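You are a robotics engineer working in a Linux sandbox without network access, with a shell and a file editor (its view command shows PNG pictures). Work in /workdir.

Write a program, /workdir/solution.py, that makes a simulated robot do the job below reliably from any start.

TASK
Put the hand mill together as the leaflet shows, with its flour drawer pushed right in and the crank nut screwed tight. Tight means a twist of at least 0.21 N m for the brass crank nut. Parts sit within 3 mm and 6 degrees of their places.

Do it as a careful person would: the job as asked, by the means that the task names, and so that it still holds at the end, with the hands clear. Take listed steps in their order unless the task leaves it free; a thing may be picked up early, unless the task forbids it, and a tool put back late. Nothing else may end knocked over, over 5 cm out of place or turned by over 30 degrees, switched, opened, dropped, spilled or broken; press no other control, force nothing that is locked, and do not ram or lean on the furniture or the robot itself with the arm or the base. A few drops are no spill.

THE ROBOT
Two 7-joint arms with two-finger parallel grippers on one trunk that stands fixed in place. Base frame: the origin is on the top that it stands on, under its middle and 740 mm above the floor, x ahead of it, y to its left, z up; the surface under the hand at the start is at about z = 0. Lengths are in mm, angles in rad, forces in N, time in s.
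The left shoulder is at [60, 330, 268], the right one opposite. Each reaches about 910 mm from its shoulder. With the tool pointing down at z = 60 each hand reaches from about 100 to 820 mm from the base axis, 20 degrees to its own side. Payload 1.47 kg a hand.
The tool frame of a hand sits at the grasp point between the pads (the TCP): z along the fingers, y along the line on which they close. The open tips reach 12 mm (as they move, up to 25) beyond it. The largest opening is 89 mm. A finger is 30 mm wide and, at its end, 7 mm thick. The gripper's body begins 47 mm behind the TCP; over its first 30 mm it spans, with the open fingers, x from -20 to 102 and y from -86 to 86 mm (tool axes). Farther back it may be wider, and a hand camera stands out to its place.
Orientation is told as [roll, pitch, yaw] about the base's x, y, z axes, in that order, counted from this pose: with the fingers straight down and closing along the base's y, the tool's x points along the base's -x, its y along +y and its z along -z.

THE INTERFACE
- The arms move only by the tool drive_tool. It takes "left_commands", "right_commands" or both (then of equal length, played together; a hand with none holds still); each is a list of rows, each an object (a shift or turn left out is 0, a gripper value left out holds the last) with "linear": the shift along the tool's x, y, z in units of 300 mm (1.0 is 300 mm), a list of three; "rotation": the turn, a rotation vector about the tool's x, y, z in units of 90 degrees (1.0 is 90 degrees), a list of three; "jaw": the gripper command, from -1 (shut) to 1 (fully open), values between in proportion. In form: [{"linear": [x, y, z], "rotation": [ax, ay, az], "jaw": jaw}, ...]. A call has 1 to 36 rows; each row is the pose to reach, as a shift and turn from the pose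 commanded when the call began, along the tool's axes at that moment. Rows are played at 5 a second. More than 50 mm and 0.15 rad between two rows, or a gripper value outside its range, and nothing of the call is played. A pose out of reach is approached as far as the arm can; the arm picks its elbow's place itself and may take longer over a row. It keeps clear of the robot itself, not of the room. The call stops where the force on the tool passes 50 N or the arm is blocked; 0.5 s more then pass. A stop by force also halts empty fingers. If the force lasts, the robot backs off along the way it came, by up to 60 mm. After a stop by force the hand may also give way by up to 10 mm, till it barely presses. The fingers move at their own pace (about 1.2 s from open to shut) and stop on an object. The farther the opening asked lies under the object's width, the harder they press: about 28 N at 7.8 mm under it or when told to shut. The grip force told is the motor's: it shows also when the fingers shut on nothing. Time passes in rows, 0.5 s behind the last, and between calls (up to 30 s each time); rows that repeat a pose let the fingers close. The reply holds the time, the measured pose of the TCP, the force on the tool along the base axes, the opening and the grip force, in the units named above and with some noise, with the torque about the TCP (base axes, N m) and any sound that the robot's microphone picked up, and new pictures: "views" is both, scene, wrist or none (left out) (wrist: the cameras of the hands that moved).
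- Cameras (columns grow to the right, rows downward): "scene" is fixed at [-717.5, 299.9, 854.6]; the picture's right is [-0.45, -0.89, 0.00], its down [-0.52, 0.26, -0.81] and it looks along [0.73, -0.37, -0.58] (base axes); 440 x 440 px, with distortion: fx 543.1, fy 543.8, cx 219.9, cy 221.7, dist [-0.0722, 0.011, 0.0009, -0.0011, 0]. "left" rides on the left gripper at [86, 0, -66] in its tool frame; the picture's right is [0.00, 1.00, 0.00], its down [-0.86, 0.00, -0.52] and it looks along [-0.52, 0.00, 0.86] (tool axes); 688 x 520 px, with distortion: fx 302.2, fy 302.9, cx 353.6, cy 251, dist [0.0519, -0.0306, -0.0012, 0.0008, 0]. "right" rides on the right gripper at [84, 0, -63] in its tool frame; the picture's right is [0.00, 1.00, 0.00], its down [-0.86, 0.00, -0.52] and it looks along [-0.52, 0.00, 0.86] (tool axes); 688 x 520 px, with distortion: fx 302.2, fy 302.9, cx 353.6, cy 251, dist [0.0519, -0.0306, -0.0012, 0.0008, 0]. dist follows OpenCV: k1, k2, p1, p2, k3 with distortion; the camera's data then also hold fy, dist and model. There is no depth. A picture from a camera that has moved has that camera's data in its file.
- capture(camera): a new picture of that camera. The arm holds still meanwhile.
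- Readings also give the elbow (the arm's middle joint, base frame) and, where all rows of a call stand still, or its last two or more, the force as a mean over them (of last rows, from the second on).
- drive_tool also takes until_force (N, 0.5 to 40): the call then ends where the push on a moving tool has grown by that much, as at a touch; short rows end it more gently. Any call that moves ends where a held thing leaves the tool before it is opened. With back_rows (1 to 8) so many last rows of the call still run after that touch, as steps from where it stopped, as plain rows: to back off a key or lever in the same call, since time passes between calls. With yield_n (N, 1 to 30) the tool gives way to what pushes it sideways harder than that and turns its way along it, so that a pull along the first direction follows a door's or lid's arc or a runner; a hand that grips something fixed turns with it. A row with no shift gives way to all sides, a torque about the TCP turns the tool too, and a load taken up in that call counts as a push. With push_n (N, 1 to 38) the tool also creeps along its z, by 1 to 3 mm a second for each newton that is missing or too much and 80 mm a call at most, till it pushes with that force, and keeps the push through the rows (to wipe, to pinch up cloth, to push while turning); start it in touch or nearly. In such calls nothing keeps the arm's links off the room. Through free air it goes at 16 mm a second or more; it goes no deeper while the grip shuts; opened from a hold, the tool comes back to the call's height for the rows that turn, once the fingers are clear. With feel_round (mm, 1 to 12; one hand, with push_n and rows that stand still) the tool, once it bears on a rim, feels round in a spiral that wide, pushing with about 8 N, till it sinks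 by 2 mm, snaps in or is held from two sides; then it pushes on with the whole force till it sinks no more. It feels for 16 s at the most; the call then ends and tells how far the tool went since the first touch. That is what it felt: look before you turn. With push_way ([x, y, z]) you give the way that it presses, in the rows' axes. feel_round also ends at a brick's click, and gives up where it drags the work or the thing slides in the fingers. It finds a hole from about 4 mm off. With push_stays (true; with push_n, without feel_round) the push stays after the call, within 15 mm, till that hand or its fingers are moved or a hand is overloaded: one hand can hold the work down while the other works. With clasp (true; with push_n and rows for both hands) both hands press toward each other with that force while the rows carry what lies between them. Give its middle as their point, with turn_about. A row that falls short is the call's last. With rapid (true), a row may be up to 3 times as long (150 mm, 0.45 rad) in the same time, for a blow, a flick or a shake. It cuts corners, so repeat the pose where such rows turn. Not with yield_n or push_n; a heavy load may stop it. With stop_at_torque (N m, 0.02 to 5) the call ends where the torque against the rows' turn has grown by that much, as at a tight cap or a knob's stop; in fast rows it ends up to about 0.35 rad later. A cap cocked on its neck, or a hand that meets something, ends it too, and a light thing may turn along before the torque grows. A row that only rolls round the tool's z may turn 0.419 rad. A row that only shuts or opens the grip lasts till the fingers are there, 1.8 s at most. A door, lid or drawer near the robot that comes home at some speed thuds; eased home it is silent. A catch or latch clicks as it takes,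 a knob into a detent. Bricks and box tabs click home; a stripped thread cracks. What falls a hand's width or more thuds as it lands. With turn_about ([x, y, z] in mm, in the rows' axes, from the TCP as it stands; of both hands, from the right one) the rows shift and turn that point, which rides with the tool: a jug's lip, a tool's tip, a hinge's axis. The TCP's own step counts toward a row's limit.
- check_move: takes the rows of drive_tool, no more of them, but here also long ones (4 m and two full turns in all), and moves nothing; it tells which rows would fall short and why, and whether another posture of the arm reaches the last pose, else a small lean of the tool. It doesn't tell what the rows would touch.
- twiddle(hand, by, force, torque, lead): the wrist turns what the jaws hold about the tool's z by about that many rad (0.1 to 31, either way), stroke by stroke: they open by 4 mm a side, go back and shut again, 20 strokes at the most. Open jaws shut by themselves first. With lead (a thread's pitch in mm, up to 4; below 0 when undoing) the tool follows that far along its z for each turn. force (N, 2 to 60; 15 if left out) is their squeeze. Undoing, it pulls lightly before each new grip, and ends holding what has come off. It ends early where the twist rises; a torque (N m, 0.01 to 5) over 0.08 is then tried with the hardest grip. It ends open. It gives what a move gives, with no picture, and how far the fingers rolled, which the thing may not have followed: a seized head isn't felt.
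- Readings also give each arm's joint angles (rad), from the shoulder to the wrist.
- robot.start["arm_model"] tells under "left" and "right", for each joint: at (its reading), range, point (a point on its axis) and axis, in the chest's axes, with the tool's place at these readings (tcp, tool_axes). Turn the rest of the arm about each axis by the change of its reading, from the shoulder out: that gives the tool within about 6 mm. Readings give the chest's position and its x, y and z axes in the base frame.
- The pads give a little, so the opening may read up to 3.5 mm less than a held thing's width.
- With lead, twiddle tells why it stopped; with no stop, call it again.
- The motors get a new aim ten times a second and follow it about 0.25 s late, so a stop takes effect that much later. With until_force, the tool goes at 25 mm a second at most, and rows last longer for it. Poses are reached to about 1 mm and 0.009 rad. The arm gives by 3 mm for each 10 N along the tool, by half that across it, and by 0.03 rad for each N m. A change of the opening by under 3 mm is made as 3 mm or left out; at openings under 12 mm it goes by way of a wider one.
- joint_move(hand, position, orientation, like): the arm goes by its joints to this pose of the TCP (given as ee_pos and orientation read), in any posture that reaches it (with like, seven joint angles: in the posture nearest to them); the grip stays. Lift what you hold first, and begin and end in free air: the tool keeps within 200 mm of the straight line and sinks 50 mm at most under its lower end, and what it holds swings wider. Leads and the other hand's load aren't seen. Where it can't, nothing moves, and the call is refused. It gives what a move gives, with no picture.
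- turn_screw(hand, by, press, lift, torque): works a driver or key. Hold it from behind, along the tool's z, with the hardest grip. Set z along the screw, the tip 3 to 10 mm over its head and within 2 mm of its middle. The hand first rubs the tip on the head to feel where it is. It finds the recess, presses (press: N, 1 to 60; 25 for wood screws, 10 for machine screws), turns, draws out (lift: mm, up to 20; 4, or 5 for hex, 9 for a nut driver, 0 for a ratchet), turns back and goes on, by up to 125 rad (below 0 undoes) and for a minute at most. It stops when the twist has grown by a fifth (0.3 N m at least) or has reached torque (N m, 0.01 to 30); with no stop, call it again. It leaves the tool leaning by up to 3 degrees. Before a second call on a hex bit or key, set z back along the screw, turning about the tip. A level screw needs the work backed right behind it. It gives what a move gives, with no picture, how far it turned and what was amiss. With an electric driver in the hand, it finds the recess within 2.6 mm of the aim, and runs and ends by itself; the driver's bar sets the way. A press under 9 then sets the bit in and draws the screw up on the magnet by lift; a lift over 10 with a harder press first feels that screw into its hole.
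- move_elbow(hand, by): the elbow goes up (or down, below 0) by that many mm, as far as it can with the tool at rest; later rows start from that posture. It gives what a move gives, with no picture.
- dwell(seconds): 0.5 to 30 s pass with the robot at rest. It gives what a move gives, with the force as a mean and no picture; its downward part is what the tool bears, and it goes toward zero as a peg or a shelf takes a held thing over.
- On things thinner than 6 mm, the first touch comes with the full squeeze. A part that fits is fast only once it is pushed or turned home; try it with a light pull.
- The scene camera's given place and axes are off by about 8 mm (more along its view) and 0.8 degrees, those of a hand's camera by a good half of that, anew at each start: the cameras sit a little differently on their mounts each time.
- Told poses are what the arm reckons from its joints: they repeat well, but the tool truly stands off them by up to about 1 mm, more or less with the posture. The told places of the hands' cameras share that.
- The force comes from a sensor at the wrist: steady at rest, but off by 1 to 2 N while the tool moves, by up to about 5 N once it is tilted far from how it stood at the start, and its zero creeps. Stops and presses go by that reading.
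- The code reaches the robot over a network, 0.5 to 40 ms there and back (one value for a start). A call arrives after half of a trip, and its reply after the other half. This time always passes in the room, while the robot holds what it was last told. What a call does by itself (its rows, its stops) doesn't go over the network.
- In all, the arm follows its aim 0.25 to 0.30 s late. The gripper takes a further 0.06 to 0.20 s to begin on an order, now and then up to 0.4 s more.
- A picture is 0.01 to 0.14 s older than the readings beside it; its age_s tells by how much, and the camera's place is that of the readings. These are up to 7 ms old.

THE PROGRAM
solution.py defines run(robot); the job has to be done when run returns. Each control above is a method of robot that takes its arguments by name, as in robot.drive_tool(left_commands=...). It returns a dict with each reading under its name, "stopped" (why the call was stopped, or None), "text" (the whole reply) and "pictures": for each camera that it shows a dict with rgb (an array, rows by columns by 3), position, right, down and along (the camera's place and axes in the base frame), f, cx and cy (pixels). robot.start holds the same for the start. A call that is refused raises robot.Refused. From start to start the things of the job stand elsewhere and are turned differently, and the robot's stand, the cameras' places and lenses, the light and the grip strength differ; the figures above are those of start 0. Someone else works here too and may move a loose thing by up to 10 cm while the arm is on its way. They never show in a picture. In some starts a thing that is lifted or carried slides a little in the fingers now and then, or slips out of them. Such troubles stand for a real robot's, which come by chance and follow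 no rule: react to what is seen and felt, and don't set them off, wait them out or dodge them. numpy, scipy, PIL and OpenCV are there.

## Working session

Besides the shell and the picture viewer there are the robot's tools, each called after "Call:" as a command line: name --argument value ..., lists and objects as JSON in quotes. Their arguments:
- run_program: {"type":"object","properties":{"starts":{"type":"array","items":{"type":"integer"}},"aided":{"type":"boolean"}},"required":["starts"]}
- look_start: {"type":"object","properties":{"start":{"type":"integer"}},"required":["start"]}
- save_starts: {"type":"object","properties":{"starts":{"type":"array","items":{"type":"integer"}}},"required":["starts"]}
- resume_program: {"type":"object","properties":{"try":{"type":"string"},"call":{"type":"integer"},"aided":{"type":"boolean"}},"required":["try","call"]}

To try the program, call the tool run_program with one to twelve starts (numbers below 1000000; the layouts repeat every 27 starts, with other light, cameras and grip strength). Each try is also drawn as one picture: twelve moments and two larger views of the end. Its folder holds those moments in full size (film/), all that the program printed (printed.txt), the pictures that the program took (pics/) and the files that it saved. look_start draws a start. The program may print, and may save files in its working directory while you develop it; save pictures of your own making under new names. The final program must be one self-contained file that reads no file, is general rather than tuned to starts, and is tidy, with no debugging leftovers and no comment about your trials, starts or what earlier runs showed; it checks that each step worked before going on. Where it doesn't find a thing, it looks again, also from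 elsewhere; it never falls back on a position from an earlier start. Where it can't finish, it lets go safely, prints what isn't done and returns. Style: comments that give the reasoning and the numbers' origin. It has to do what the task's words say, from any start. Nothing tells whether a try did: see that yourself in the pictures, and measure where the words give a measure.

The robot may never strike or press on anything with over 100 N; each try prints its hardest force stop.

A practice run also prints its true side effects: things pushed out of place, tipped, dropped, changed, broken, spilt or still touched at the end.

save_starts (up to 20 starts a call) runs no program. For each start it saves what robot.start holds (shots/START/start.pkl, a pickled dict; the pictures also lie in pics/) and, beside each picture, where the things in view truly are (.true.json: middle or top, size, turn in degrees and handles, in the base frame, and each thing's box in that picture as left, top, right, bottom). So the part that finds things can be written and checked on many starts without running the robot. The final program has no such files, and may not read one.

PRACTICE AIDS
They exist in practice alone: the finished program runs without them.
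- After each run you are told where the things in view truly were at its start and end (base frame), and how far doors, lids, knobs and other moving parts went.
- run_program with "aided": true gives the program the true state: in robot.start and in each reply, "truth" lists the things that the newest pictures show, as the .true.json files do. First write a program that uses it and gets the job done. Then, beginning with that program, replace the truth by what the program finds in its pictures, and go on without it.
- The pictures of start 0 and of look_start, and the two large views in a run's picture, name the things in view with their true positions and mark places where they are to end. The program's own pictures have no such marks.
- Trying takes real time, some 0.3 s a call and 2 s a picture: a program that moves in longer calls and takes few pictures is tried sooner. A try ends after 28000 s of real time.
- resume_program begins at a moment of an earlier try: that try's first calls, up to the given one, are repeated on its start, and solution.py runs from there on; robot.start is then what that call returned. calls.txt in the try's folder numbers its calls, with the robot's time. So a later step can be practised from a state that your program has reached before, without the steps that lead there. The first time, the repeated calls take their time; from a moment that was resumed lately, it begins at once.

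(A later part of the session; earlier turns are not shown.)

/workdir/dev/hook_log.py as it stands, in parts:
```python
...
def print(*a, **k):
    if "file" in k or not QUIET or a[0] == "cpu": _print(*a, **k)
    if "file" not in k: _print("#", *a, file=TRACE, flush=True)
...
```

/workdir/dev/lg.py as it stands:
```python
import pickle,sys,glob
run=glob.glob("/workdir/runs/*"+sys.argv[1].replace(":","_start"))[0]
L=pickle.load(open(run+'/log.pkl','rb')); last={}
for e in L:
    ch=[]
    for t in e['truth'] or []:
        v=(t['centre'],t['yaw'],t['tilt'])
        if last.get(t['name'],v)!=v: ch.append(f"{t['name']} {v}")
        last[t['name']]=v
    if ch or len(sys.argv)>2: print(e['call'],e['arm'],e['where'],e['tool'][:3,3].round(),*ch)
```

```bash
cd /workdir; cut -c1-330 runs/012_start5/trace.txt | grep -v "leg<" | head -120
```

```text
# missing: ['holder']
23 t=33.0 r play<pick 1  aim [ 366. -143.  110.] off [0.4 0.  0.6] [2. 2. 2.] F [-0.1 -0.1  0.1] M [ 0.   -0.02  0.  ] w 71.8  
24 t=33.7 r play<grip<pick 1  aim [ 366. -143.  110.] off [0.3 0.1 0.6] [2. 2. 2.] F [ 0.1 -0.2  0.2] M [0.02 0.01 0.01] w 71.8  
25 t=37.6 r play<straight<pick 17 {'until_force': 8} aim [ 366.  -143.    29.6] off [-0.2 -0.5  0.2] [2. 0. 2.] F [-0.4 -0.3  0.4] M [ 0.04 -0.06  0.  ] w 71.8  
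26 t=39.5 r play<grip<pick 1  aim [ 366.  -143.    29.6] off [ 0.  -0.3  0.2] [2. 0. 2.] F [ 0.3 -0.3  0.2] M [0.06 0.03 0.  ] w 55.9  
# grip 55.9 [ 0.01 -0.3   0.18  0.    0.    0.  ] [ 0.3 -0.3  0.2]
28 t=41.2 r play<straight<go<pick 6  aim [ 366.  -143.    74.6] off [ 0.2  0.1 -0.5] [ 2. -0. -0.] F [ 0.  -0.1 -0.5] M [0.02 0.   0.  ] w 55.9  
29 t=42.1 r play<straight<go<pick 2  aim [ 366. -143.  110.] off [ 0.   0.2 -0.4] [ 2. -0. -0.] F [ 0.1  0.1 -0.6] M [-0.01  0.01  0.  ] w 55.9  
# lifted [ 0.1  0.1 -0.6]
# base 0.9629629629629629
33 t=45.6 r play<straight<go<place 1  aim [ 477.3 -419.7  104.4] off [0.1 0.3 0.4] [ 0.  2. -0.] F [ 0.2 -0.2 -0.2] M [0.02 0.04 0.  ] w 55.9  
34 t=48.8 r play<straight<place 13 {'until_force': 6} aim [ 477.3 -419.7   43.9] off [ 0.1 -0.1 -0.4] [-0. -0. -2.] F [ 0.  -0.1  0.6] M [0.04 0.06 0.01] w 55.9  
# drawer at [   0.18 -146.05   14.9 ] force [ 0.  -0.1  0.6] opening 55.9
36 t=51.9 r play<straight<place 13 {'until_force': 6} aim [ 447.3 -396.3   43.9] off [-0.5 -0.1 -0.4] [ 0.  2. -0.] F [ 0.2 -0.3  0.1] M [0.03 0.03 0.  ] w 55.9  
# drawer at [   0.15 -107.56   14.94] force [ 0.2 -0.3  0.1] opening 55.9
37 t=53.0 r play<grip<place 1  aim [ 447.3 -396.3   43.9] off [-0.6  0.1  0.4] [ 0.  2. -2.] F [ 0.1  0.  -0.1] M [0.01 0.01 0.01] w 72.6  
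38 t=54.2 r play<straight<go<place 3  aim [ 447.3 -396.3  103.9] off [-0.6 -0.1  0.5] [ 0.  2. -0.] F [-0.1  0.  -0.2] M [ 0.   -0.01  0.  ] w 72.6  
40 t=56.1 r play<grip<push_drawer 1  aim [ 447.3 -396.3  103.9] off [-0.5 -0.1  0.4] [ 0.  2. -0.] F [0.  0.1 0. ] M [-0.03  0.    0.  ] w 0.0  
41 t=57.4 r play<straight<go<push_drawer 3  aim [ 502.5 -439.3  110. ] off [0.3 0.4 0.2] [-0. -0. -0.] F [-0.3  0.   0. ] M [-0.01 -0.03  0.  ] w 0.0  
42 t=60.3 r play<straight<push_drawer 12 {'until_force': 6} aim [ 502.5 -439.3   50. ] off [ 0.  -0.1  0.2] [ 0.  2. -0.] F [-0.1  0.   0. ] M [ 0.   -0.01  0.  ] w 0.0  
43 t=64.3 r play<straight<push_drawer 17 {'until_force': 6} aim [ 463.1 -408.6   50. ] off [ 6.3 -0.4 -0.2] [ 0.  2. -2.] F [ 1.4 -0.2  0. ] M [-0.02  0.03  0.01] w 0.0 stopped in row 17 (right hand): touch 
# pushed [   0.43 -116.27   50.2 ] [ 1.4 -0.2  0. ]
44 t=65.2 r play<straight<go<push_drawer 2  aim [ 502.5 -439.3   50. ] off [0.1 0.4 0.5] [ 0. -0. -0.] F [ 0.2 -0.1  0. ] M [0.01 0.03 0.  ] w 0.0  
45 t=66.4 r play<straight<go<push_drawer 3  aim [ 502.5 -439.3  110. ] off [-0.1  0.7 -0.1] [ 0.  2. -0.] F [0. 0. 0.] M [0.01 0.   0.01] w 0.0  
47 t=68.5 r play<grip<pick 1  aim [ 502.5 -439.3  110. ] off [ 0.2  0.6 -0.2] [ 0.  2. -0.] F [-0.2 -0.3 -0.2] M [ 0.05 -0.02  0.  ] w 88.9  
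50 t=72.6 r play<pick 1  aim [ 620.2 -370.6  110. ] off [ 0.2 -0.  -0.2] [-2.  0. -1.] F [-0.1  0.1 -0.1] M [-0.03 -0.02  0.01] w 73.7  
51 t=73.3 r play<grip<pick 1  aim [ 620.2 -370.6  110. ] off [ 0.2  0.1 -0.2] [-2.  0. -1.] F [-0.3  0.  -0.2] M [-0.01 -0.04  0.  ] w 73.7  
52 t=77.0 r play<straight<pick 16 {'until_force': 8} aim [ 620.2 -370.6   32.2] off [0.1 0.3 0.2] [-2.  0. -1.] F [0.1 0.1 0. ] M [-0.02  0.01  0.01] w 73.7  
53 t=78.9 r play<grip<pick 1  aim [ 620.2 -370.6   32.2] off [ 0.2  0.5 -0.1] [-2.  0. -1.] F [0.3 0.  0.1] M [0.02 0.05 0.01] w 57.4  
# grip 57.4 [ 0.21  0.45 -0.1  -0.    0.   -0.  ] [0.3 0.  0.1]
55 t=80.7 r play<straight<go<pick 6  aim [ 620.2 -370.6   77.2] off [-0.2  0.1 -0. ] [-2.  0. -1.] F [ 0.   0.1 -1.5] M [-0.02  0.01  0.01] w 57.4  
56 t=81.6 r play<straight<go<pick 2  aim [ 620.2 -370.6  110. ] off [-0.1 -0.1  0. ] [-2. -2. -1.] F [ 0.  -0.3 -1.7] M [0.04 0.01 0.  ] w 57.4  
# lifted [ 0.  -0.3 -1.7]
# base 0.9629629629629629
59 t=84.6 r play<straight<go<place 3  aim [ 376.  -341.8  134.3] off [-0.4 -0.1  0.5] [ 0.  2. -1.] F [ 0.  -0.1 -1.5] M [0.01 0.   0.01] w 57.4  
# bed stone at [  0.09   0.31 101.5 ] force [ 0.  -0.1 -1.5] opening 57.4
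60 t=88.4 r play<straight<place 16 {'until_force': 6} aim [ 376.  -341.8   88.3] off [ 0.5 -0.1 -6.2] [ 0.  4. -1.] F [-0.2  0.   0.4] M [-0.03  0.03  0.  ] w 57.4 stopped in row 16 (right hand): touch 
# bed stone at [ 0.12 -0.61 62.2 ] force [-0.2  0.   0.4] opening 57.4
61 t=90.5 r play<place 8 {'push_n': 15} aim [ 376.5 -342.    94.5] off [ 0.2 -0.1  0.1] [0. 0. 0.] F [-8.   0.3 15.7] M [-0.01  0.15  0.02] w 57.4  
   TEXT t: 90.5 | right joints allow a turn about the tool's z of: [3.142, -4.538]
# bed stone at [ 0.24 -0.77 62.1 ] force [-8.   0.3 15.7] opening 57.4
63 t=92.1 r play<grip<place 1  aim [ 376.7 -342.    94.4] off [-0.2  0.1 -0. ] [0. 0. 0.] F [ 0.1 -0.1 -0.1] M [0.02 0.02 0.01] w 73.7  
64 t=93.2 r play<straight<go<place 3  aim [ 376.7 -342.   154.4] off [-0.4  0.7  5.6] [ 2.  1. -1.] F [ 0.  -0.1  0. ] M [0. 0. 0.] w 73.7  
66 t=94.6 r play<grip<pick 1  aim [ 376.  -342.3  148.8] off [ 0.1 -0.1  0.3] [-2. -1. -0.] F [ 0.1  0.  -0.4] M [0.   0.02 0.  ] w 88.9  
72 t=101.3 r play<pick 2  aim [ 222.4 -297.4  110. ] off [0.1 0.1 0.4] [ 2. -0. -2.] F [ 0.   0.1 -0.3] M [-0.01  0.    0.01] w 73.7  
73 t=102.1 r play<grip<pick 1  aim [ 222.4 -297.4  110. ] off [-0.  -0.   0.3] [ 2. -0. -2.] F [ 0.1  0.1 -0.2] M [-0.02  0.02  0.01] w 73.7  
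74 t=106.0 r play<straight<pick 17 {'until_force': 8} aim [ 222.4 -297.4   26.2] off [-0.2 -0.3 -0. ] [ 2. -0. -2.] F [ 0.2  0.  -0.2] M [-0.01  0.02  0.01] w 73.7  
75 t=107.8 r play<grip<pick 1  aim [ 222.4 -297.4   26.2] off [-0.2  0.1 -0.2] [ 2. -0. -2.] F [0.8 0.5 0. ] M [-0.04  0.04  0.02] w 57.8  
# grip 57.8 [-0.24  0.08 -0.2   0.   -0.   -0.  ] [0.8 0.5 0. ]
77 t=109.6 r play<straight<go<pick 6  aim [ 222.4 -297.4   71.2] off [ 0.2 -0.3  0.2] [ 2. -0. -2.] F [ 0.   0.  -2.4] M [-0.01  0.    0.  ] w 57.8  
78 t=110.5 r play<straight<go<pick 2  aim [ 222.4 -297.4  110. ] off [ 0.4 -0.2 -0.2] [ 2. -0. -2.] F [ 0.   0.  -2.2] M [-0.01  0.01  0.  ] w 57.8  
# lifted [ 0.   0.  -2.2]
# runner stone the right arm found no free way
79 t=134.8 r play<grip 1  aim [ 222.4 -297.4  110. ] off [ 0.2 -0.2  0.1] [ 2. -0. -2.] F [ 0.   0.  -0.1] M [0.   0.01 0.  ] w 74.1  
80 t=136.2 r play<straight<go 4  aim [ 222.4 -297.4  200. ] off [0.5 0.2 0.1] [ 2. -0. -4.] F [ 0.3  0.3 -0.2] M [-0.04  0.05  0.  ] w 74.1  
# missing: []
82 t=137.5 r play<grip<pick 1  aim [ 222.4 -297.4  200. ] off [0.3 0.2 0.3] [ 2. -0. -4.] F [0.3 0.1 0. ] M [-0.01  0.05  0.  ] w 88.9  
86 t=140.9 r play<pick 1  aim [ 220.9 -297.6  110. ] off [-0.2  0.1 -0.1] [-2. -0.  3.] F [ 0.2  0.  -0.1] M [-0.01  0.03  0.01] w 74.1  
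87 t=141.6 r play<grip<pick 1  aim [ 220.9 -297.6  110. ] off [-0.2  0.1 -0.1] [-2. -0.  3.] F [0.3 0.  0.1] M [0.   0.05 0.  ] w 74.1  
88 t=145.5 r play<straight<pick 17 {'until_force': 8} aim [ 220.9 -297.6   26.2] off [ 0.4 -0.  -0.2] [-2. -0.  3.] F [ 0.3  0.  -0.2] M [-0.01  0.05  0.  ] w 74.1  
89 t=147.4 r play<grip<pick 1  aim [ 220.9 -297.6   26.2] off [-0.1 -0.3 -0.4] [-2. -0.  3.] F [ 0.9  0.2 -0.1] M [-0.06  0.02  0.02] w 57.8  
# grip 57.8 [-0.06 -0.34 -0.4  -0.   -0.    0.  ] [ 0.9  0.2 -0.1]
91 t=149.1 r play<straight<go<pick 6  aim [ 220.9 -297.6   71.2] off [-0.1 -0.2 -0.6] [-2. -0.  3.] F [ 0.3  0.3 -2.3] M [-0.04  0.05  0.  ] w 57.8  
92 t=150.1 r play<straight<go<pick 2  aim [ 220.9 -297.6  110. ] off [ 0.  -0.5 -0.4] [-2. -0.  3.] F [ 0.2  0.2 -2.3] M [-0.03  0.04  0.  ] w 57.8  
# lifted [ 0.2  0.2 -2.3]
# runner stone the right arm found no free way
93 t=172.7 r play<grip 1  aim [ 220.9 -297.6  110. ] off [ 0.  -0.5 -0.1] [-2. -0.  3.] F [ 0.3  0.2 -0.1] M [-0.03  0.04  0.  ] w 74.1  
94 t=174.0 r play<straight<go 4  aim [ 220.9 -297.6  200. ] off [ 0.5 -0.  -1. ] [-2. -2.  3.] F [ 0.3  0.1 -0.3] M [-0.02  0.05  0.  ] w 74.1  
# missing: []
96 t=175.4 r play<grip<pick 1  aim [ 220.9 -297.6  200. ] off [ 0.4 -0.1 -0.7] [-2. -0.  3.] F [ 0.   0.2 -0.4] M [-0.02  0.01  0.01] w 88.9  
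100 t=178.8 r play<pick 1  aim [ 223.5 -297.   110. ] off [-0.4 -0.4  0.3] [2. 2. 0.] F [ 0.2  0.  -0.1] M [0.   0.03 0.01] w 74.1  
101 t=179.5 r play<grip<pick 1  aim [ 223.5 -297.   110. ] off [-0.4 -0.4  0.3] [2. 2. 0.] F [ 0.1  0.1 -0.2] M [-0.02  0.02  0.01] w 74.1  
102 t=183.4 r play<straight<pick 17 {'until_force': 8} aim [ 223.5 -297.    26.2] off [ 0.1 -0.1 -0.3] [2. 2. 0.] F [0.3 0.2 0. ] M [-0.02  0.05  0.01] w 74.1  
103 t=185.1 r play<grip<pick 1  aim [ 223.5 -297.    26.2] off [-0.  -0.1 -0.4] [2. 2. 0.] F [ 0.9  0.3 -0.1] M [-0.04  0.05  0.04] w 57.8  
# grip 57.8 [-0.04 -0.12 -0.4   0.    0.    0.  ] [ 0.9  0.3 -0.1]
105 t=186.8 r play<straight<go<pick 6  aim [ 223.5 -297.    71.2] off [ 0.3 -0.6 -0.1] [-0.  2.  0.] F [ 0.2  0.2 -2.4] M [-0.02  0.03  0.01] w 57.8  
106 t=187.8 r play<straight<go<pick 2  aim [ 223.5 -297.   110. ] off [ 0.1  0.  -0.7] [2. 2. 0.] F [ 0.4  0.1 -1.8] M [-0.01  0.06  0.  ] w 57.8  
# lifted [ 0.4  0.1 -1.8]
#   [108] joint_move REFUSED it found no way there; nothing moved
# runner stone the right arm found no free way
109 t=212.9 r play<grip 1  aim [ 412.1 -264.3  169.3] off [-0.6 -0.6 -0.2] [-0. -1.  2.] F [ 0.1 -0.1 -0.1] M [0.01 0.   0.02] w 74.1  
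110 t=213.8 r play<straight<go 2  aim [ 412.1 -264.3  200. ] off [ 0.4 -0.1  0.1] [ 1. -1.  1.] F [ 0.2 -0.1 -0.2] M [0.02 0.01 0.02] w 74.1  
# TILTED {'name': 'beige runner stone', 'centre': [320.0, -25.0, 29.0], 'size': [58.0, 58.0, 40.0], 'yaw': 112.0, 'tilt': 90, 'foot_top_z': [-12.0, 70.0]}
Traceback (most recent call last):
  File "solution.py", line 1276, in run
    self.place(arm, step)
    ~~~~~~~~~~^^^^^^^^^^^
  File "solution.py", line 1217, in place
    arm.travel(posture)
    ~~~~~~~~~~^^^^^^^^^
  File "solution.py", line 920, in travel
    raise Trouble(f"the {self.name} arm found no free way")
<run_path>.Trouble: the right arm found no free way

During handling of the above exception, another exception occurred:

Traceback (most recent call last):
  File "solution.py", line 1354, in run
    _run(rb)
    ~~~~^^^^
  File "solution.py", line 1289, in run
    Job(robot).run()
    ~~~~~~~~~~~~~~^^
  File "solution.py", line 1283, in run
    self.room.find_things([arm.look()])
    ~~~~~~~~~~~~~~~~~~~~~^^^^^^^^^^^^^^
  File "solution.py", line 1374, in _find
    if t['tilt'] > 8: print('TILTED', t); raise RuntimeError('tilted')
                                          ^^^^^^^^^^^^^^^^^^^^^^^^^^^^
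RuntimeError: tilted
# cpu 70 calls 111 pics 28
```

```bash
cd /workdir; tail -22 runs/012_start9/trace.txt | cut -c1-1100; ls runs/012_start9 runs/012_start9/film
```

```text
219 t=315.7 r leg<leg<<genexpr><travel 0  aim [ 523.7 -297.   301.2] off [-0.7 -0.5 -0.4] [ 2.  1. -1.] F [ 0.  -0.6 -0.1] M [0.09 0.   0.  ] w 29.6  
220 t=317.4 r leg<leg<<genexpr><travel 0  aim [ 282.4 -259.6  304.3] off [-0.4  0.1  0.5] [ 2. -0. -0.] F [-0.1 -0.1 -0.3] M [ 0.02 -0.01  0.  ] w 29.6  
# base 0.7525773195876289
222 t=318.7 r play<straight<go<place 3  aim [ 285.2 -262.2  288.3] off [ 0.2 -0.2 -0.1] [2. 0. 2.] F [ 0.2  0.  -0.2] M [0.01 0.03 0.01] w 29.6  
# nut at [ -0.08  -0.33 257.1 ] force [ 0.2  0.  -0.2] opening 29.6
223 t=320.4 r play<straight<place 8 {'until_force': 6} aim [ 285.2 -262.2  265.3] off [ -0.    0.1 -13.4] [4. 0. 0.] F [0.4 0.  0.9] M [0.09 0.01 0.  ] w 29.6 stopped in row 6 (right hand): touch 
# nut at [  0.01  -0.03 247.4 ] force [0.4 0.  0.9] opening 29.6
224 t=322.6 r play<place 8 {'push_n': 15} aim [ 285.2 -262.3  278.7] off [ 1.  -0.7  3.1] [ 3.  7. -0.] F [-0.7 -0.4 14.5] M [0.   0.07 0.01] w 28.8  
   TEXT t: 322.6 | right joints allow a turn about the tool's z of: [3.142, -5.411]
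# nut at [ -0.79  -1.26 244.3 ] force [-0.7 -0.4 14.5] opening 28.8
226 t=376.0 r place 0 {'by': 15, 'force': 15, 'torque': 0.3, 'lead': 1.25} aim [ 286.4 -262.   275.6] off [-0.2  0.6  2.5] [  -8.    9. 2432.] F [0.  0.2 0.6] M [-0.02  0.01  0.01] w 44.5  {'fingers rolled': 14.992, 'strokes': 6}
   TEXT t: 376.0 | fingers rolled: 14.992 | strokes: 6
# nut at [ -0.56  -0.06 241.8 ] force [0.  0.2 0.6] opening 44.5
228 t=437.7 r place 0 {'by': 15, 'force': 15, 'torque': 0.3, 'lead': 1.25} aim [ 286.  -262.5  273.1] off [0.3 1.5 2.7] [  11.  -13. -707.] F [ 0.1 -0.4  0.4] M [0.07 0.02 0.  ] w 44.5  {'fingers rolled': 14.992, 'strokes': 6}
   TEXT t: 437.7 | fingers rolled: 14.992 | strokes: 6
# nut at [  0.33  -0.83 239.1 ] force [ 0.1 -0.4  0.4] opening 44.5
230 t=500.3 r place 0 {'by': 15, 'force': 15, 'torque': 0.3, 'lead': 1.25} aim [ 285.3 -261.2  270.4] off [ 0.9 -0.1  0.6] [  -6.   -1. -702.] F [-0.1 -0.1  0.3] M [ 0.03 -0.02  0.  ] w 44.5  {'fingers rolled': 14.992, 'strokes': 6}
   TEXT t: 500.3 | fingers rolled: 14.992 | strokes: 6
# nut at [  0.08   0.   238.5 ] force [-0.1 -0.1  0.3] opening 44.5
232 t=501.1 r play<grip<place 1  aim [ 284.9 -262.   269.8] off [0. 0. 0.] [0. 0. 0.] F [-0.4 -0.4  0.3] M [ 0.07 -0.05  0.  ] w 44.5  
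233 t=502.3 r play<straight<go<place 3  aim [ 284.9 -262.   329.8] off [ 0.  -0.  -0.9] [-0.  0.  2.] F [-0.1  0.   0.5] M [ 0.01 -0.02 -0.01] w 44.5  
# cpu 7 calls 234 pics 57
runs/012_start9:
calls.txt
film
film.png
log.pkl
pics
printed.txt
solution.py
trace.txt

runs/012_start9/film:
00_0s.png
01_23s.png
02_46s.png
03_68s.png
04_90s.png
05_116s.png
06_139s.png
07_173s.png
08_216s.png
09_268s.png
10_316s.png
11_502s.png
```

```bash
cd /workdir; grep -n "^#" runs/011_start16/trace.txt | cut -c1-200 | head -70; grep -n -i "left the\|slip\|thud\|sound" runs/01*/trace.txt | cut -c1-400
```

```text
9:# missing: []
18:# grip 56.0 [ 0.07 -0.18 -0.5  -0.    0.   -0.  ] [-0.1 -0.2  0.1]
21:# lifted [ 0.1 -0.3 -0.6]
23:# base 0.9753086419753086
26:# drawer at [  -0.24 -146.22   15.63] force [0.2 0.1 0.3] opening 56.0
28:# drawer at [  -0.18 -108.3    15.67] force [-0.2  1.   2.6] opening 56.0
35:# pushed [   0.39 -114.91   50.33] [-0.3  0.9 -0.2]
50:# grip 57.2 [ 0.09 -0.16 -0.02 -0.    0.   -0.  ] [-0.1  0.4  0.3]
53:# lifted [-0.1  0.6 -2. ]
56:# base 0.859504132231405
58:# bed stone at [  0.09   0.2  101.65] force [ 0.   0.4 -1.1] opening 57.2
60:# bed stone at [-0.39  0.11 65.35] force [-0.1  0.3  0.5] opening 57.2
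63:# bed stone at [-0.17  0.8  65.45] force [-1.1  3.4 10.8] opening 57.2
73:# grip 57.6 [-0.   -0.62 -0.02  0.   -0.   -0.  ] [ 0.2 -0.1  0.1]
76:# lifted [ 0.1  0.3 -2.4]
79:# base 0.8617886178861789
81:# runner stone at [ -0.14   0.33 102.25] force [-0.4  0.3 -1.7] opening 57.6
83:# runner stone at [-0.49  0.32 87.75] force [ 0.7 -0.7 -1.4] opening 57.6
86:# runner stone at [-0.41  0.86 87.65] force [-0.5  6.5 13. ] opening 57.6
95:# grip 84.1 [ 0.22  0.05  0.1  -0.   -0.    0.  ] [ 0.1 -0.3  0.4]
98:# lifted [ 0.2  0.1 -1. ]
101:# base 0.948905109489051
103:# casing at [  0.03  -0.18 129.61] force [-0.3  0.3 -0.7] opening 84.1
105:# casing at [-0.12  0.75 63.51] force [-0.6  0.4  0.8] opening 84.1
108:# casing at [-0.21  1.56 63.41] force [-1.7  4.5 13.9] opening 84.1
117:# grip 53.6 [-0.33  0.46  0.09  0.   -0.    0.  ] [0.  0.1 0.7]
120:# lifted [ 0.2  0.3 -0.1]
123:# base 0.9649122807017544
125:# cover at [  0.19  -0.09 132.  ] force [0.1 0.3 0. ] opening 53.6
127:# cover at [ -0.08   0.64 122.3 ] force [-0.1 -0.1  1. ] opening 53.6
130:# cover at [ -0.05   1.69 121.81] force [-1.   4.2 13.7] opening 53.6
144:# grip 22.0 [-0.19  0.07 -0.05  0.   -0.    0.  ] [0.3 0.  0.4]
146:# the part slipped out of the fingers
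149:# missing: []
156:# grip 21.6 [ 0.27 -0.13  0.05  0.   -0.    0.  ] [0.2 0.1 0. ]
159:# lifted [ 0.4  0.  -1. ]
161:# cpu 5 calls 159 pics 39
runs/011_start16/trace.txt:145:145 t=208.2 r play<straight<go<pick 6  aim [431.9 -41.1 114. ] off [-0.3  0.3  7.2] [2. 0. 1.] F [ 0.2  0.  -0.1] M [0.   0.03 0.  ] w 0.0 stopped in row 6 (right hand): the held thing left the tool; the commanded pose is now the measured one 
runs/011_start16/trace.txt:146:# the part slipped out of the fingers
runs/011_start16/trace.txt:160:159 t=224.8 r leg<<genexpr><travel<place 0  aim [287.  -85.7 259.4] off [16.1 -4.9  5.5] [  5.  24. -30.] F [0.2 0.  0.1] M [0.   0.03 0.01] w 0.0 stopped (right hand): the held thing left the tool; the commanded pose is now the measured one {'stopped (right hand)': 'the held thing left the tool; the commanded pose is now the measured one'}
```

View /workdir/runs/012_start9/film.png

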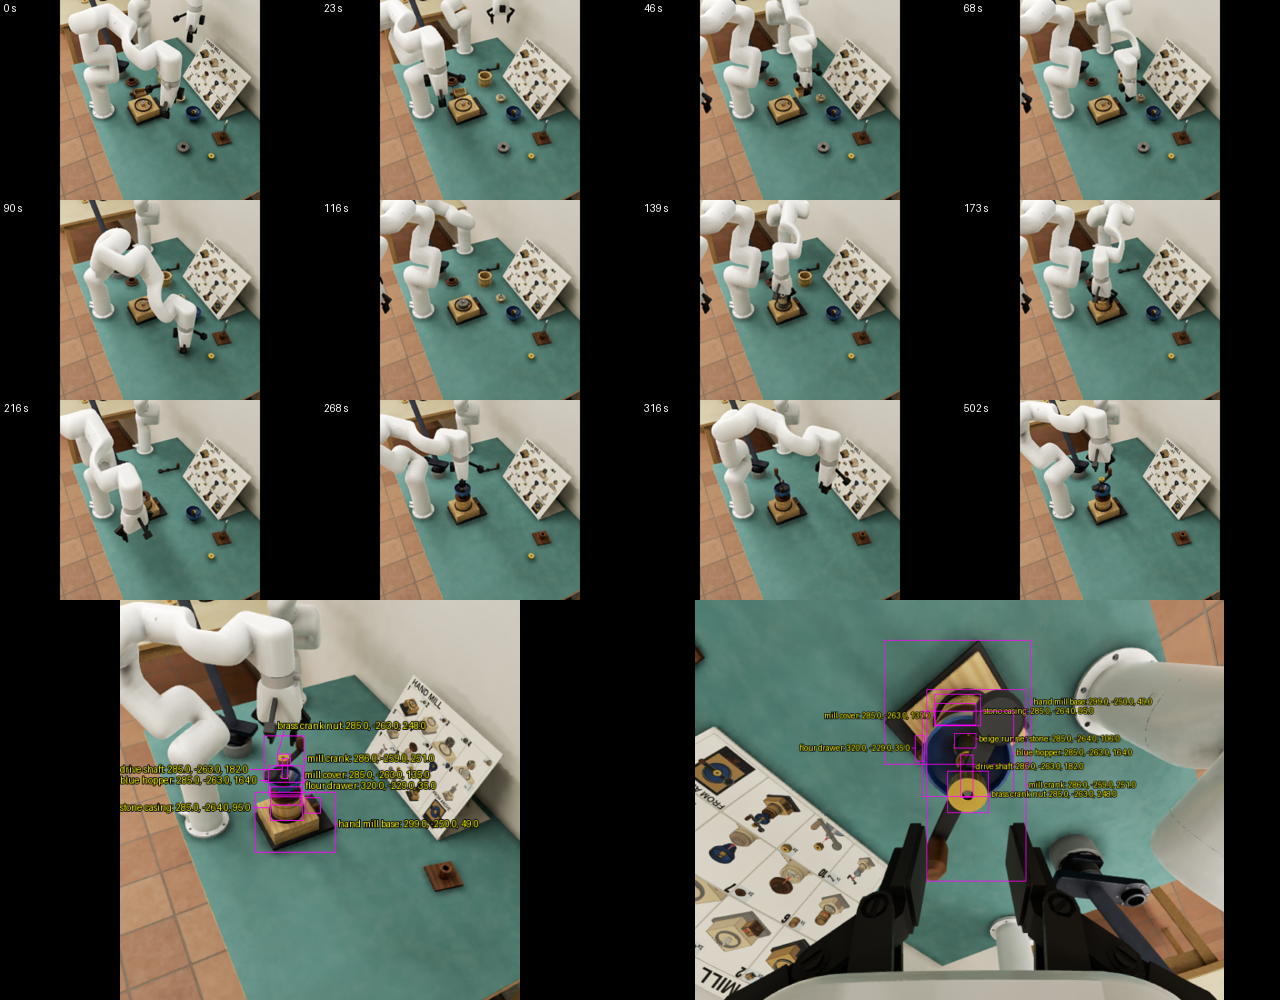

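```bash
cd /workdir; sed -n 136,162p runs/011_start16/trace.txt | cut -c1-260; python3 dev/lg.py 011:16 | cut -c1-250; cat runs/011_start16/printed.txt | tail -5; ls runs/011_start16/pics | tr '\n' ' '
```

```text
135 t=192.1 l leg<leg<leg<<genexpr> 0  aim [ 60.  620.1 335. ] off [-0.6  0.  -0.1] [-2.  2. -2.] F [0.2 0.2 0.3] M [-0.03  0.03 -0.03] w 69.7  
136 t=194.1 r play<grip<pick 1  aim [  60.  -619.9  335. ] off [-0.5  0.2  0. ] [-2.  0. -2.] F [0.5 0.  0.1] M [-0.01  0.08  0.01] w 88.4  
137 t=196.8 r leg<leg<<genexpr><travel 0  aim [ 415.9 -504.2  250.4] off [-0.1  1.5 -0.7] [ 0.  1. -2.] F [ 0.4 -0.1  0. ] M [0.02 0.05 0.  ] w 88.4  
138 t=199.4 r leg<leg<<genexpr><travel 0  aim [430.5 -42.1 129. ] off [-0.   0.7 -0.6] [ 0. -2.  2.] F [ 0.3 -0.1  0.1] M [0.01 0.04 0.  ] w 88.4  
140 t=201.5 r play<pick 1  aim [431.9 -41.1 129. ] off [ 0.1 -0.6  0.3] [ 0. -2.  2.] F [ 0.2 -0.2 -0.1] M [ 0.02  0.03 -0.01] w 34.0  
141 t=202.3 r play<grip<pick 1  aim [431.9 -41.1 129. ] off [-0.  -0.4  0.3] [ 0. -2.  2.] F [ 0.3 -0.2 -0.2] M [0.02 0.04 0.  ] w 34.0  
142 t=205.4 r play<straight<pick 13 {'until_force': 8} aim [431.9 -41.1  69. ] off [-0.2  0.2  0.1] [ 0. -2.  2.] F [ 0.2 -0.2  0.1] M [0.03 0.02 0.  ] w 34.0  
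143 t=206.7 r play<grip<pick 1  aim [431.9 -41.1  69. ] off [-0.2  0.1 -0. ] [ 0. -2.  2.] F [0.3 0.  0.4] M [ 0.01  0.04 -0.01] w 22.0  
# grip 22.0 [-0.19  0.07 -0.05  0.   -0.    0.  ] [0.3 0.  0.4]
145 t=208.2 r play<straight<go<pick 6  aim [431.9 -41.1 114. ] off [-0.3  0.3  7.2] [2. 0. 1.] F [ 0.2  0.  -0.1] M [0.   0.03 0.  ] w 0.0 stopped in row 6 (right hand): the held thing left the tool; the commanded pose is now the measured one 
# the part slipped out of the fingers
146 t=209.5 r play<grip 1  aim [431.8 -41.6 106.8] off [-0.1 -0.   0. ] [0. 0. 0.] F [ 0.3  0.  -0.2] M [0.   0.04 0.  ] w 34.0  
147 t=211.1 r play<straight<go 5  aim [431.8 -41.6 226.8] off [-0.5 -0.1 -0.5] [0. 0. 1.] F [ 0.1  0.  -0.4] M [0.01 0.01 0.01] w 34.0  
# missing: []
149 t=212.9 r play<grip<pick 1  aim [431.8 -41.6 226.8] off [-0.3 -0.2 -0.3] [0. 0. 0.] F [ 0.1 -0.1 -0.3] M [0.02 0.01 0.  ] w 88.7  
150 t=213.9 r leg<<genexpr><travel<pick 0  aim [431.9 -41.1 129. ] off [-0.4  0.1 -0.1] [ 0. -3.  2.] F [ 0.4  0.  -0.2] M [0.   0.05 0.01] w 88.7  
152 t=215.5 r play<pick 1  aim [431.9 -41.1 129. ] off [-0.5  0.   0.1] [ 0. -2.  2.] F [ 0.4  0.  -0.1] M [0.   0.05 0.01] w 34.0  
153 t=216.2 r play<grip<pick 1  aim [431.9 -41.1 129. ] off [-0.4  0.1  0.1] [ 0. -2.  2.] F [ 0.5  0.  -0.2] M [0.   0.07 0.01] w 34.0  
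154 t=219.4 r play<straight<pick 13 {'until_force': 8} aim [431.9 -41.1  69. ] off [ 0.3 -0.1 -0. ] [ 0. -2.  2.] F [0.7 0.1 0. ] M [-0.01  0.08  0.  ] w 34.0  
155 t=220.5 r play<grip<pick 1  aim [431.9 -41.1  69. ] off [ 0.3 -0.1  0.1] [ 0. -2.  2.] F [0.2 0.1 0. ] M [0.   0.06 0.01] w 21.6  
# grip 21.6 [ 0.27 -0.13  0.05  0.   -0.    0.  ] [0.2 0.1 0. ]
157 t=222.3 r play<straight<go<pick 6  aim [431.9 -41.1 114. ] off [-0.2 -0.2 -0.3] [ 2. -2.  2.] F [ 0.2 -0.1 -1.1] M [0.02 0.03 0.  ] w 21.6  
158 t=223.0 r play<straight<go<pick 1  aim [431.9 -41.1 129. ] off [-1.  -0.2  0.5] [ 2. -2.  2.] F [ 0.4  0.  -1. ] M [-0.01  0.05  0.  ] w 21.6  
# lifted [ 0.4  0.  -1. ]
159 t=224.8 r leg<<genexpr><travel<place 0  aim [287.  -85.7 259.4] off [16.1 -4.9  5.5] [  5.  24. -30.] F [0.2 0.  0.1] M [0.   0.03 0.01] w 0.0 stopped (right hand): the held thing left the tool; the commanded pose is now the measured one {'stopped (right h
# cpu 5 calls 159 pics 39
30 right place [181. -19. 105.] flour drawer ([182.0, -19.0, 95.0], -162.0, 0)
33 right place [182. -20.  45.] flour drawer ([182.0, -20.0, 35.0], -161.0, 0)
37 right place [194. -57. 104.] flour drawer ([194.0, -57.0, 35.0], -161.0, 0)
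44 right push_drawer [171.   9. 108.] flour drawer ([206.0, -94.0, 35.0], -162.0, 0)
58 left pick [ 384. -185.   32.] grey bed stone ([383.0, -185.0, 12.0], 127.0, 0)
63 left place [ 222. -142.  149.] grey bed stone ([222.0, -141.0, 127.0], 109.0, 0)
67 left place [ 222. -142.   96.] grey bed stone ([222.0, -142.0, 74.0], 108.0, 0)
84 left place [ 221. -141.  142.] beige runner stone ([220.0, -140.0, 136.0], 18.0, 0)
88 left place [ 222. -142.  112.] beige runner stone ([221.0, -142.0, 106.0], 18.0, 0)
91 left place [ 221. -141.  164.] beige runner stone ([221.0, -141.0, 106.0], 18.0, 0)
104 left place [ 222. -142.  198.] stone casing ([221.0, -142.0, 177.0], -112.0, 0)
108 left place [ 222. -142.  116.] stone casing ([222.0, -142.0, 95.0], -112.0, 0)
119 left pick [450. 409.  38.] mill cover ([450.0, 409.0, 14.0], 18.0, 0)
124 left place [ 222. -140.  185.] mill cover ([222.0, -140.0, 161.0], -100.0, 0)
128 left place [ 222. -142.  158.] stone casing ([222.0, -142.0, 95.0], -111.0, 0) mill cover ([222.0, -143.0, 134.0], -99.0, 0)
131 left place [ 222. -141.  210.] mill cover ([222.0, -142.0, 135.0], -99.0, 0)
144 right pick [432. -41.  69.] blue hopper ([432.0, -41.0, 30.0], -58.0, 0)
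148 right run [431. -42. 227.] blue hopper ([430.0, -41.0, 30.0], -61.0, 0)
156 right pick [432. -41.  69.] blue hopper ([431.0, -41.0, 30.0], -61.0, 0)
    return _call(self, control, aim, **k)
  File "solution.py", line 848, in call
    raise Slipped("the part slipped out of the fingers")
<run_path>.Slipped: the part slipped out of the fingers
cpu 5 calls 159 pics 39
000_left.json 000_left.png 000_right.json 000_right.png 000_scene.json 000_scene.png 003_right.json 003_right.png 006_right.json 006_right.png 008_right.json 008_right.png 011_right.json 011_right.png 012_left.json 012_left.png 014_left.json 014_left.png 017_left.json 017_left.png 019_left.json 019_left.png 025_right.json 025_right.png 032_right.json 032_right.png 037_right.json 037_right.png 040_right.json 040_right.png 045_right.json 045_right.png 054_right.json 054_right.png 066_left.json 066_left.png 072_left.json 072_left.png 078_left.json 078_left.png 083_left.json 083_left.png 087_left.json 087_left.png 091_left.json 091_left.png 098_left.json 098_left.png 104_left.json 104_left.png 108_left.json 108_left.png 112_left.json 112_left.png 115_left.json 115_left.png 121_left.json 121_left.png 126_left.json 126_left.png 131_left.json 131_left.png 135_left.json 135_left.png 138_left.json 138_left.png 144_left.json 144_left.png 150_left.json 150_left.png 154_left.json 154_left.png 157_left.json 157_left.png 167_right.json 167_right.png 172_right.json 172_right.png 177_right.json 177_right.png 180_right.json 180_right.png 186_right.json 186_right.png 
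```

```bash
cd /workdir; cat dev/mont.py; ls runs/011_start16/pics/*.png | tail -8; ls runs/006_start4/pics/*.png | wc -l; python3 dev/lg.py 012:9 all | cut -c1-150; ls runs/012_start9/pics/*.png | xargs -n1 basename | tr '\n' ' '
```

```text
import sys,cv2,numpy as np
def mont(ims,cols,out,labels=None):
    h=max(i.shape[0] for i in ims);w=max(i.shape[1] for i in ims)
    rows=(len(ims)+cols-1)//cols
    M=np.zeros((rows*h,cols*w,3),np.uint8)
    for k,i in enumerate(ims):
        M[k//cols*h:k//cols*h+i.shape[0],k%cols*w:k%cols*w+i.shape[1]]=i
        if labels: cv2.putText(M,str(labels[k]),(k%cols*w+3,k//cols*h+14),0,0.45,(0,255,255),1)
    cv2.imwrite(out,M)
if __name__=='__main__':
    cols=int(sys.argv[1]); sc=float(sys.argv[2]); crop=eval(sys.argv[3]); fs=sys.argv[4:]
    ims=[cv2.imread(f) for f in fs]
    if crop: ims=[i[crop[1]:crop[3],crop[0]:crop[2]] for i in ims]
    ims=[cv2.resize(i,None,fx=sc,fy=sc,interpolation=cv2.INTER_CUBIC if sc>1 else cv2.INTER_AREA) for i in ims]
    mont(ims,cols,'/workdir/dev/v.png',[f.split('/')[-1][:-4] for f in fs])
runs/011_start16/pics/150_left.png
runs/011_start16/pics/154_left.png
runs/011_start16/pics/157_left.png
runs/011_start16/pics/167_right.png
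runs/011_start16/pics/172_right.png
runs/011_start16/pics/177_right.png
runs/011_start16/pics/180_right.png
runs/011_start16/pics/186_right.png
44
4 right look_round [ 300. -240.  335.]
6 right look_round [ 299. -240.  335.]
8 right look_round [ 299. -239.  335.]
10 right look_round [ 299. -239.  334.]
11 left look_round [340. 240. 335.]
13 left look_round [340. 240. 335.]
15 left look_round [340. 240. 335.]
17 left look_round [340. 240. 335.]
22 left pick [ 202. -140.  109.]
27 left pick [ 200. -141.   30.]
32 left place [ 374. -173.  104.] flour drawer ([376.0, -170.0, 94.0], 135.0, 0)
35 left place [ 376. -174.   44.] flour drawer ([378.0, -171.0, 35.0], 135.0, 0)
39 left place [ 348. -200.  104.] flour drawer ([350.0, -199.0, 35.0], 135.0, 0)
46 left push_drawer [ 397. -151.  110.] flour drawer ([320.0, -229.0, 35.0], 135.0, 0)
54 right pick [ 562. -426.  110.]
59 right pick [ 564. -429.   32.] grey bed stone ([565.0, -428.0, 12.0], 84.0, 0)
64 right place [ 285. -264.  150.] grey bed stone ([286.0, -263.0, 130.0], 137.0, 0)
68 right place [ 284. -264.  107.] grey bed stone ([285.0, -263.0, 87.0], 137.0, 6)
71 right place [ 284. -263.  163.] grey bed stone ([285.0, -265.0, 74.0], 136.0, 0)
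82 left pick [456. -94. 110.]
87 left pick [458. -94.  26.]
92 left place [ 284. -263.  144.] beige runner stone ([285.0, -263.0, 138.0], 132.0, 0)
96 left place [ 285. -264.  112.] beige runner stone ([285.0, -265.0, 106.0], 132.0, 0)
99 left place [ 285. -264.  162.]
102 left pick [320.  22. 114.]
107 left pick [320.  21.  54.] stone casing ([320.0, 21.0, 33.0], -45.0, 0)
112 left place [ 285. -265.  200.] stone casing ([285.0, -264.0, 179.0], -87.0, 0)
116 left place [ 285. -267.  110.] stone casing ([286.0, -264.0, 95.0], -88.0, 0)
119 left place [ 286. -265.  162.] stone casing ([285.0, -264.0, 95.0], -88.0, 0)
122 left pick [117. -48. 110.]
127 left pick [117. -49.  38.] mill cover ([117.0, -49.0, 14.0], 49.0, 0)
132 left place [ 285. -264.  186.] mill cover ([286.0, -264.0, 161.0], 45.0, 0)
136 left place [ 284. -265.  159.] mill cover ([285.0, -265.0, 134.0], 45.0, 0)
139 left place [ 284. -264.  208.] mill cover ([285.0, -264.0, 135.0], 45.0, 0)
149 right pick [ 560. -213.  129.]
154 right pick [ 564. -215.   68.] blue hopper ([563.0, -215.0, 30.0], -40.0, 0)
158 right place [ 284. -264.  236.] blue hopper ([284.0, -265.0, 198.0], -62.0, 0)
162 right place [ 286. -262.  203.] mill cover ([285.0, -263.0, 135.0], 45.0, 0) blue hopper ([286.0, -263.0, 164.0], -61.0, 0)
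165 right place [ 286. -262.  256.] blue hopper ([285.0, -263.0, 164.0], -61.0, 0)
169 right pick [ 743. -299.  193.]
174 right pick [ 744. -298.  133.] drive shaft ([743.0, -298.0, 80.0], -57.0, 0)
179 right place [ 285. -263.  341.] drive shaft ([284.0, -263.0, 288.0], -45.0, 0)
183 right place [ 288. -262.  235.] beige runner stone ([285.0, -264.0, 106.0], 133.0, 0) blue hopper ([286.0, -263.0, 164.0], -60.0, 1) drive shaft (
186 right place [ 286. -262.  286.] blue hopper ([285.0, -263.0, 164.0], -60.0, 0) drive shaft ([285.0, -263.0, 182.0], -45.0, 0)
190 right pick [300. 151. 110.]
195 right pick [300. 152.  26.] mill crank ([304.0, 155.0, 23.0], 37.0, 0)
200 right place [ 285. -262.  298.] mill crank ([281.0, -259.0, 295.0], 135.0, 0)
204 right place [ 283. -259.  263.] blue hopper ([284.0, -263.0, 165.0], -61.0, 2) drive shaft ([284.0, -262.0, 182.0], -46.0, 2) mill crank ([277.0, 
207 right place [ 282. -259.  319.] blue hopper ([285.0, -264.0, 164.0], -61.0, 0) drive shaft ([285.0, -264.0, 182.0], -45.0, 0) mill crank ([281.0, 
211 right pick [ 706. -430.  110.]
216 right pick [ 711. -432.   31.]
221 right place [ 282. -260.  304.] brass crank nut ([282.0, -260.0, 281.0], 166.0, 0)
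225 right place [ 286. -262.  276.] beige runner stone ([285.0, -263.0, 106.0], 134.0, 0) blue hopper ([286.0, -263.0, 164.0], -61.0, 0) drive shaft (
227 right place [ 286. -262.  273.] beige runner stone ([285.0, -264.0, 106.0], 126.0, 0) blue hopper ([285.0, -263.0, 164.0], -56.0, 0) drive shaft (
229 right place [ 285. -261.  270.] grey bed stone ([285.0, -265.0, 74.0], 135.0, 0) beige runner stone ([285.0, -264.0, 106.0], 125.0, 0) blue hopper
231 right place [ 285. -262.  270.] beige runner stone ([285.0, -264.0, 106.0], 78.0, 0) blue hopper ([285.0, -263.0, 164.0], -56.0, 0) drive shaft ([
234 right place [ 285. -262.  331.]
000_left.png 000_right.png 000_scene.png 004_right.png 007_right.png 009_right.png 012_right.png 013_left.png 015_left.png 018_left.png 020_left.png 027_left.png 033_left.png 039_left.png 042_left.png 048_left.png 057_left.png 067_right.png 074_right.png 080_right.png 085_right.png 088_right.png 102_left.png 108_left.png 113_left.png 118_left.png 122_left.png 125_left.png 131_left.png 136_left.png 141_left.png 145_left.png 148_left.png 154_left.png 160_left.png 164_left.png 167_left.png 179_right.png 184_right.png 189_right.png 193_right.png 196_right.png 201_right.png 206_right.png 212_right.png 217_right.png 220_right.png 224_right.png 230_right.png 235_right.png 239_right.png 243_right.png 247_right.png 252_right.png 258_right.png 262_right.png 265_right.png 268_right.png 271_right.png 274_right.png 
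```

```bash
cd /workdir/runs/012_start9/pics; python3 ../../../dev/mont.py 4 1.0 "(180,100,530,440)" 179_right.png 184_right.png 189_right.png 193_right.png 201_right.png 206_right.png 212_right.png 220_right.png 224_right.png 230_right.png 235_right.png 243_right.png 247_right.png 252_right.png 258_right.png 274_right.png
```

```text
(no output)
```

View /workdir/dev/v.png

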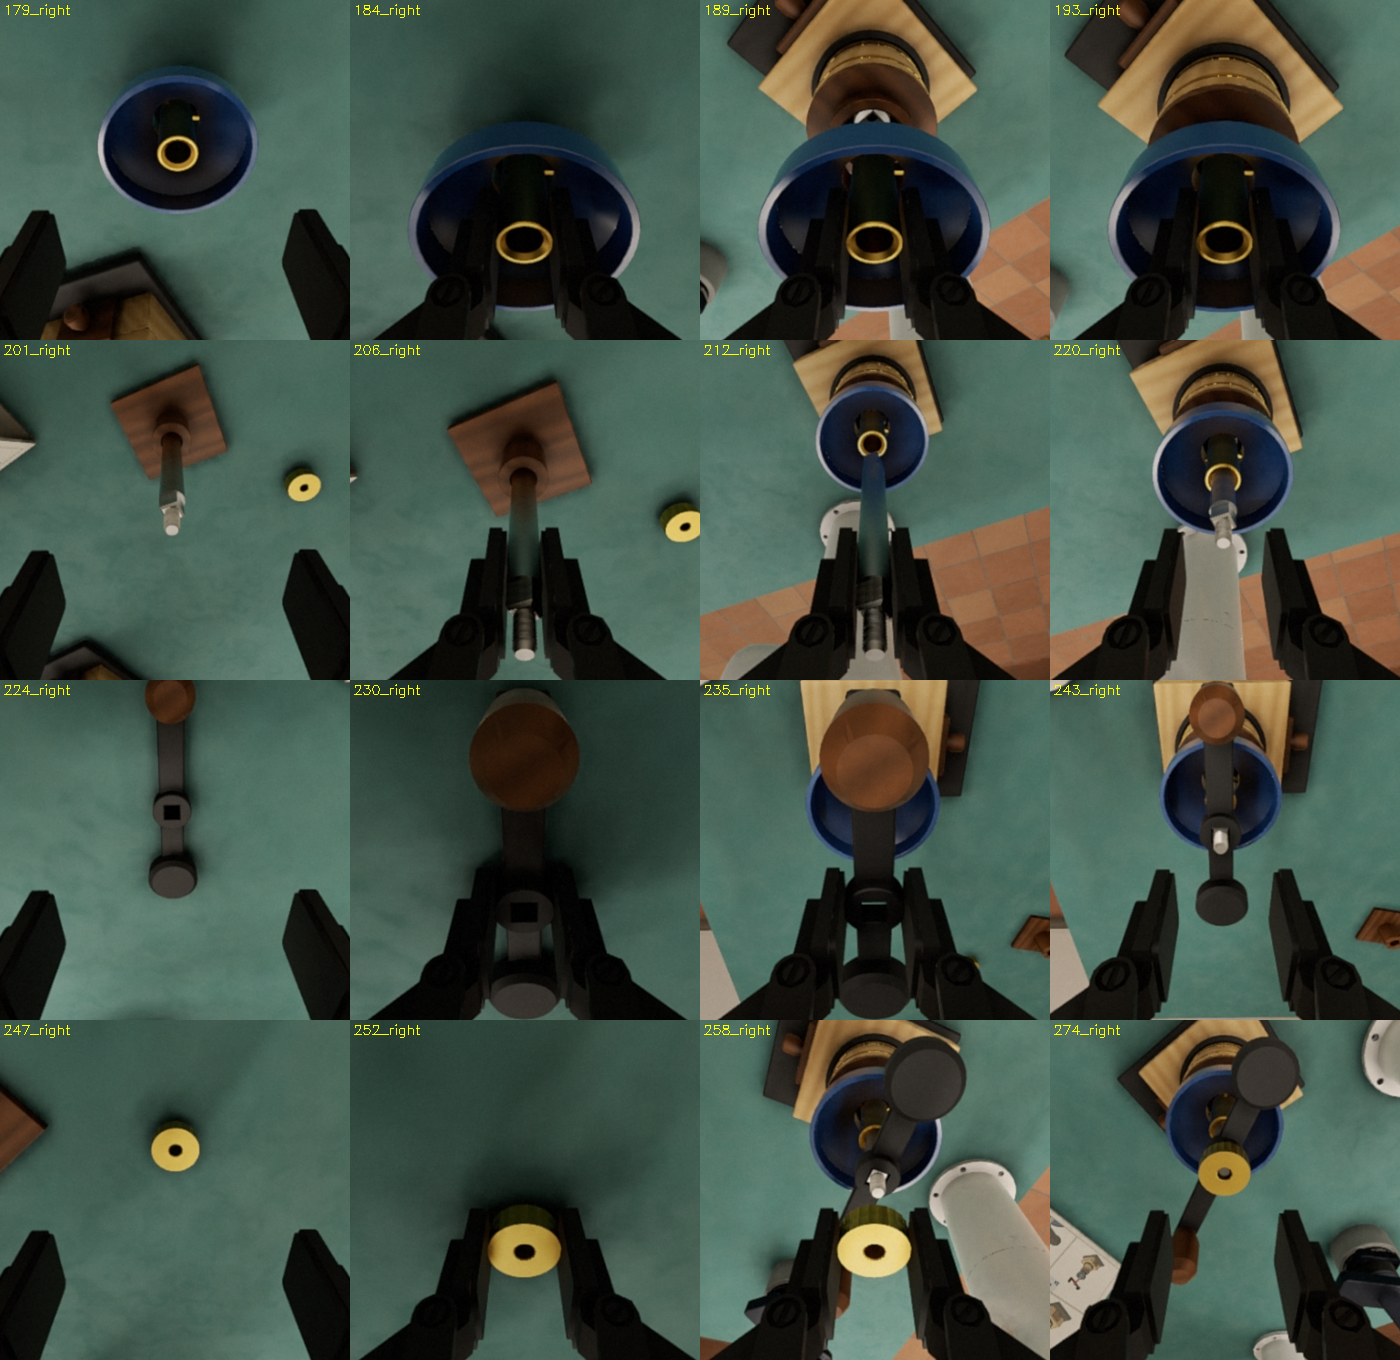

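```bash
cd /workdir; tail -22 runs/012_start9/calls.txt | cut -c1-200; cat > solution.py <<'E'
import numpy as np
def run(robot):
    def show(tag, r):
        T={t['name']:t for t in r.get('truth') or []}
        print(tag, r['right_ee_pos'], r['right_orientation'], 'F', r['right_contact_force'], 'M', r['right_moment'], 'w', r['right_grip_width'], r['stopped'], [l for l in r['text'].splitlines() if not l.startswith(('left','right_','chest','truth','t:','stopped'))])
    def look():
        r=robot.capture(camera='right')
        print('   ', [(t['name'][-6:],t['centre'],t['yaw'],t['tilt']) for t in r['truth'] if t['name'] in('mill crank','brass crank nut','drive shaft')])
    look()
    show('shut', robot.drive_tool(right_commands=[{'jaw':-1}]))
    rows=[{'rotation':[0,0,0.05*k/(np.pi/2)]} for k in range(1,11)]
    show('free', robot.drive_tool(right_commands=rows, stop_at_torque=0.3)); look()
    for p in (8,15,25):
        show(f'push{p}', robot.drive_tool(right_commands=[{}]*6, push_n=p))
        try:
            show(f'turn{p}', robot.drive_tool(right_commands=rows, push_n=p, stop_at_torque=0.3))
        except robot.Refused as e:
            print('refused',e)
            show(f'turn{p}', robot.drive_tool(right_commands=rows, push_n=p))
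        look()
E
```

```text
213 306.1 s drive_tool
214 309.9 s drive_tool
215 311.0 s drive_tool
216 311.1 s capture
217 312.9 s drive_tool
218 313.8 s drive_tool
219 315.7 s joint_move
220 317.4 s joint_move
221 317.5 s capture
222 318.7 s drive_tool
223 320.4 s drive_tool
224 322.6 s drive_tool
225 322.6 s capture
226 376.0 s twiddle
227 376.0 s capture
228 437.7 s twiddle
229 437.8 s capture
230 500.3 s twiddle
231 500.3 s capture
232 501.1 s drive_tool
233 502.3 s drive_tool
234 502.3 s capture
```

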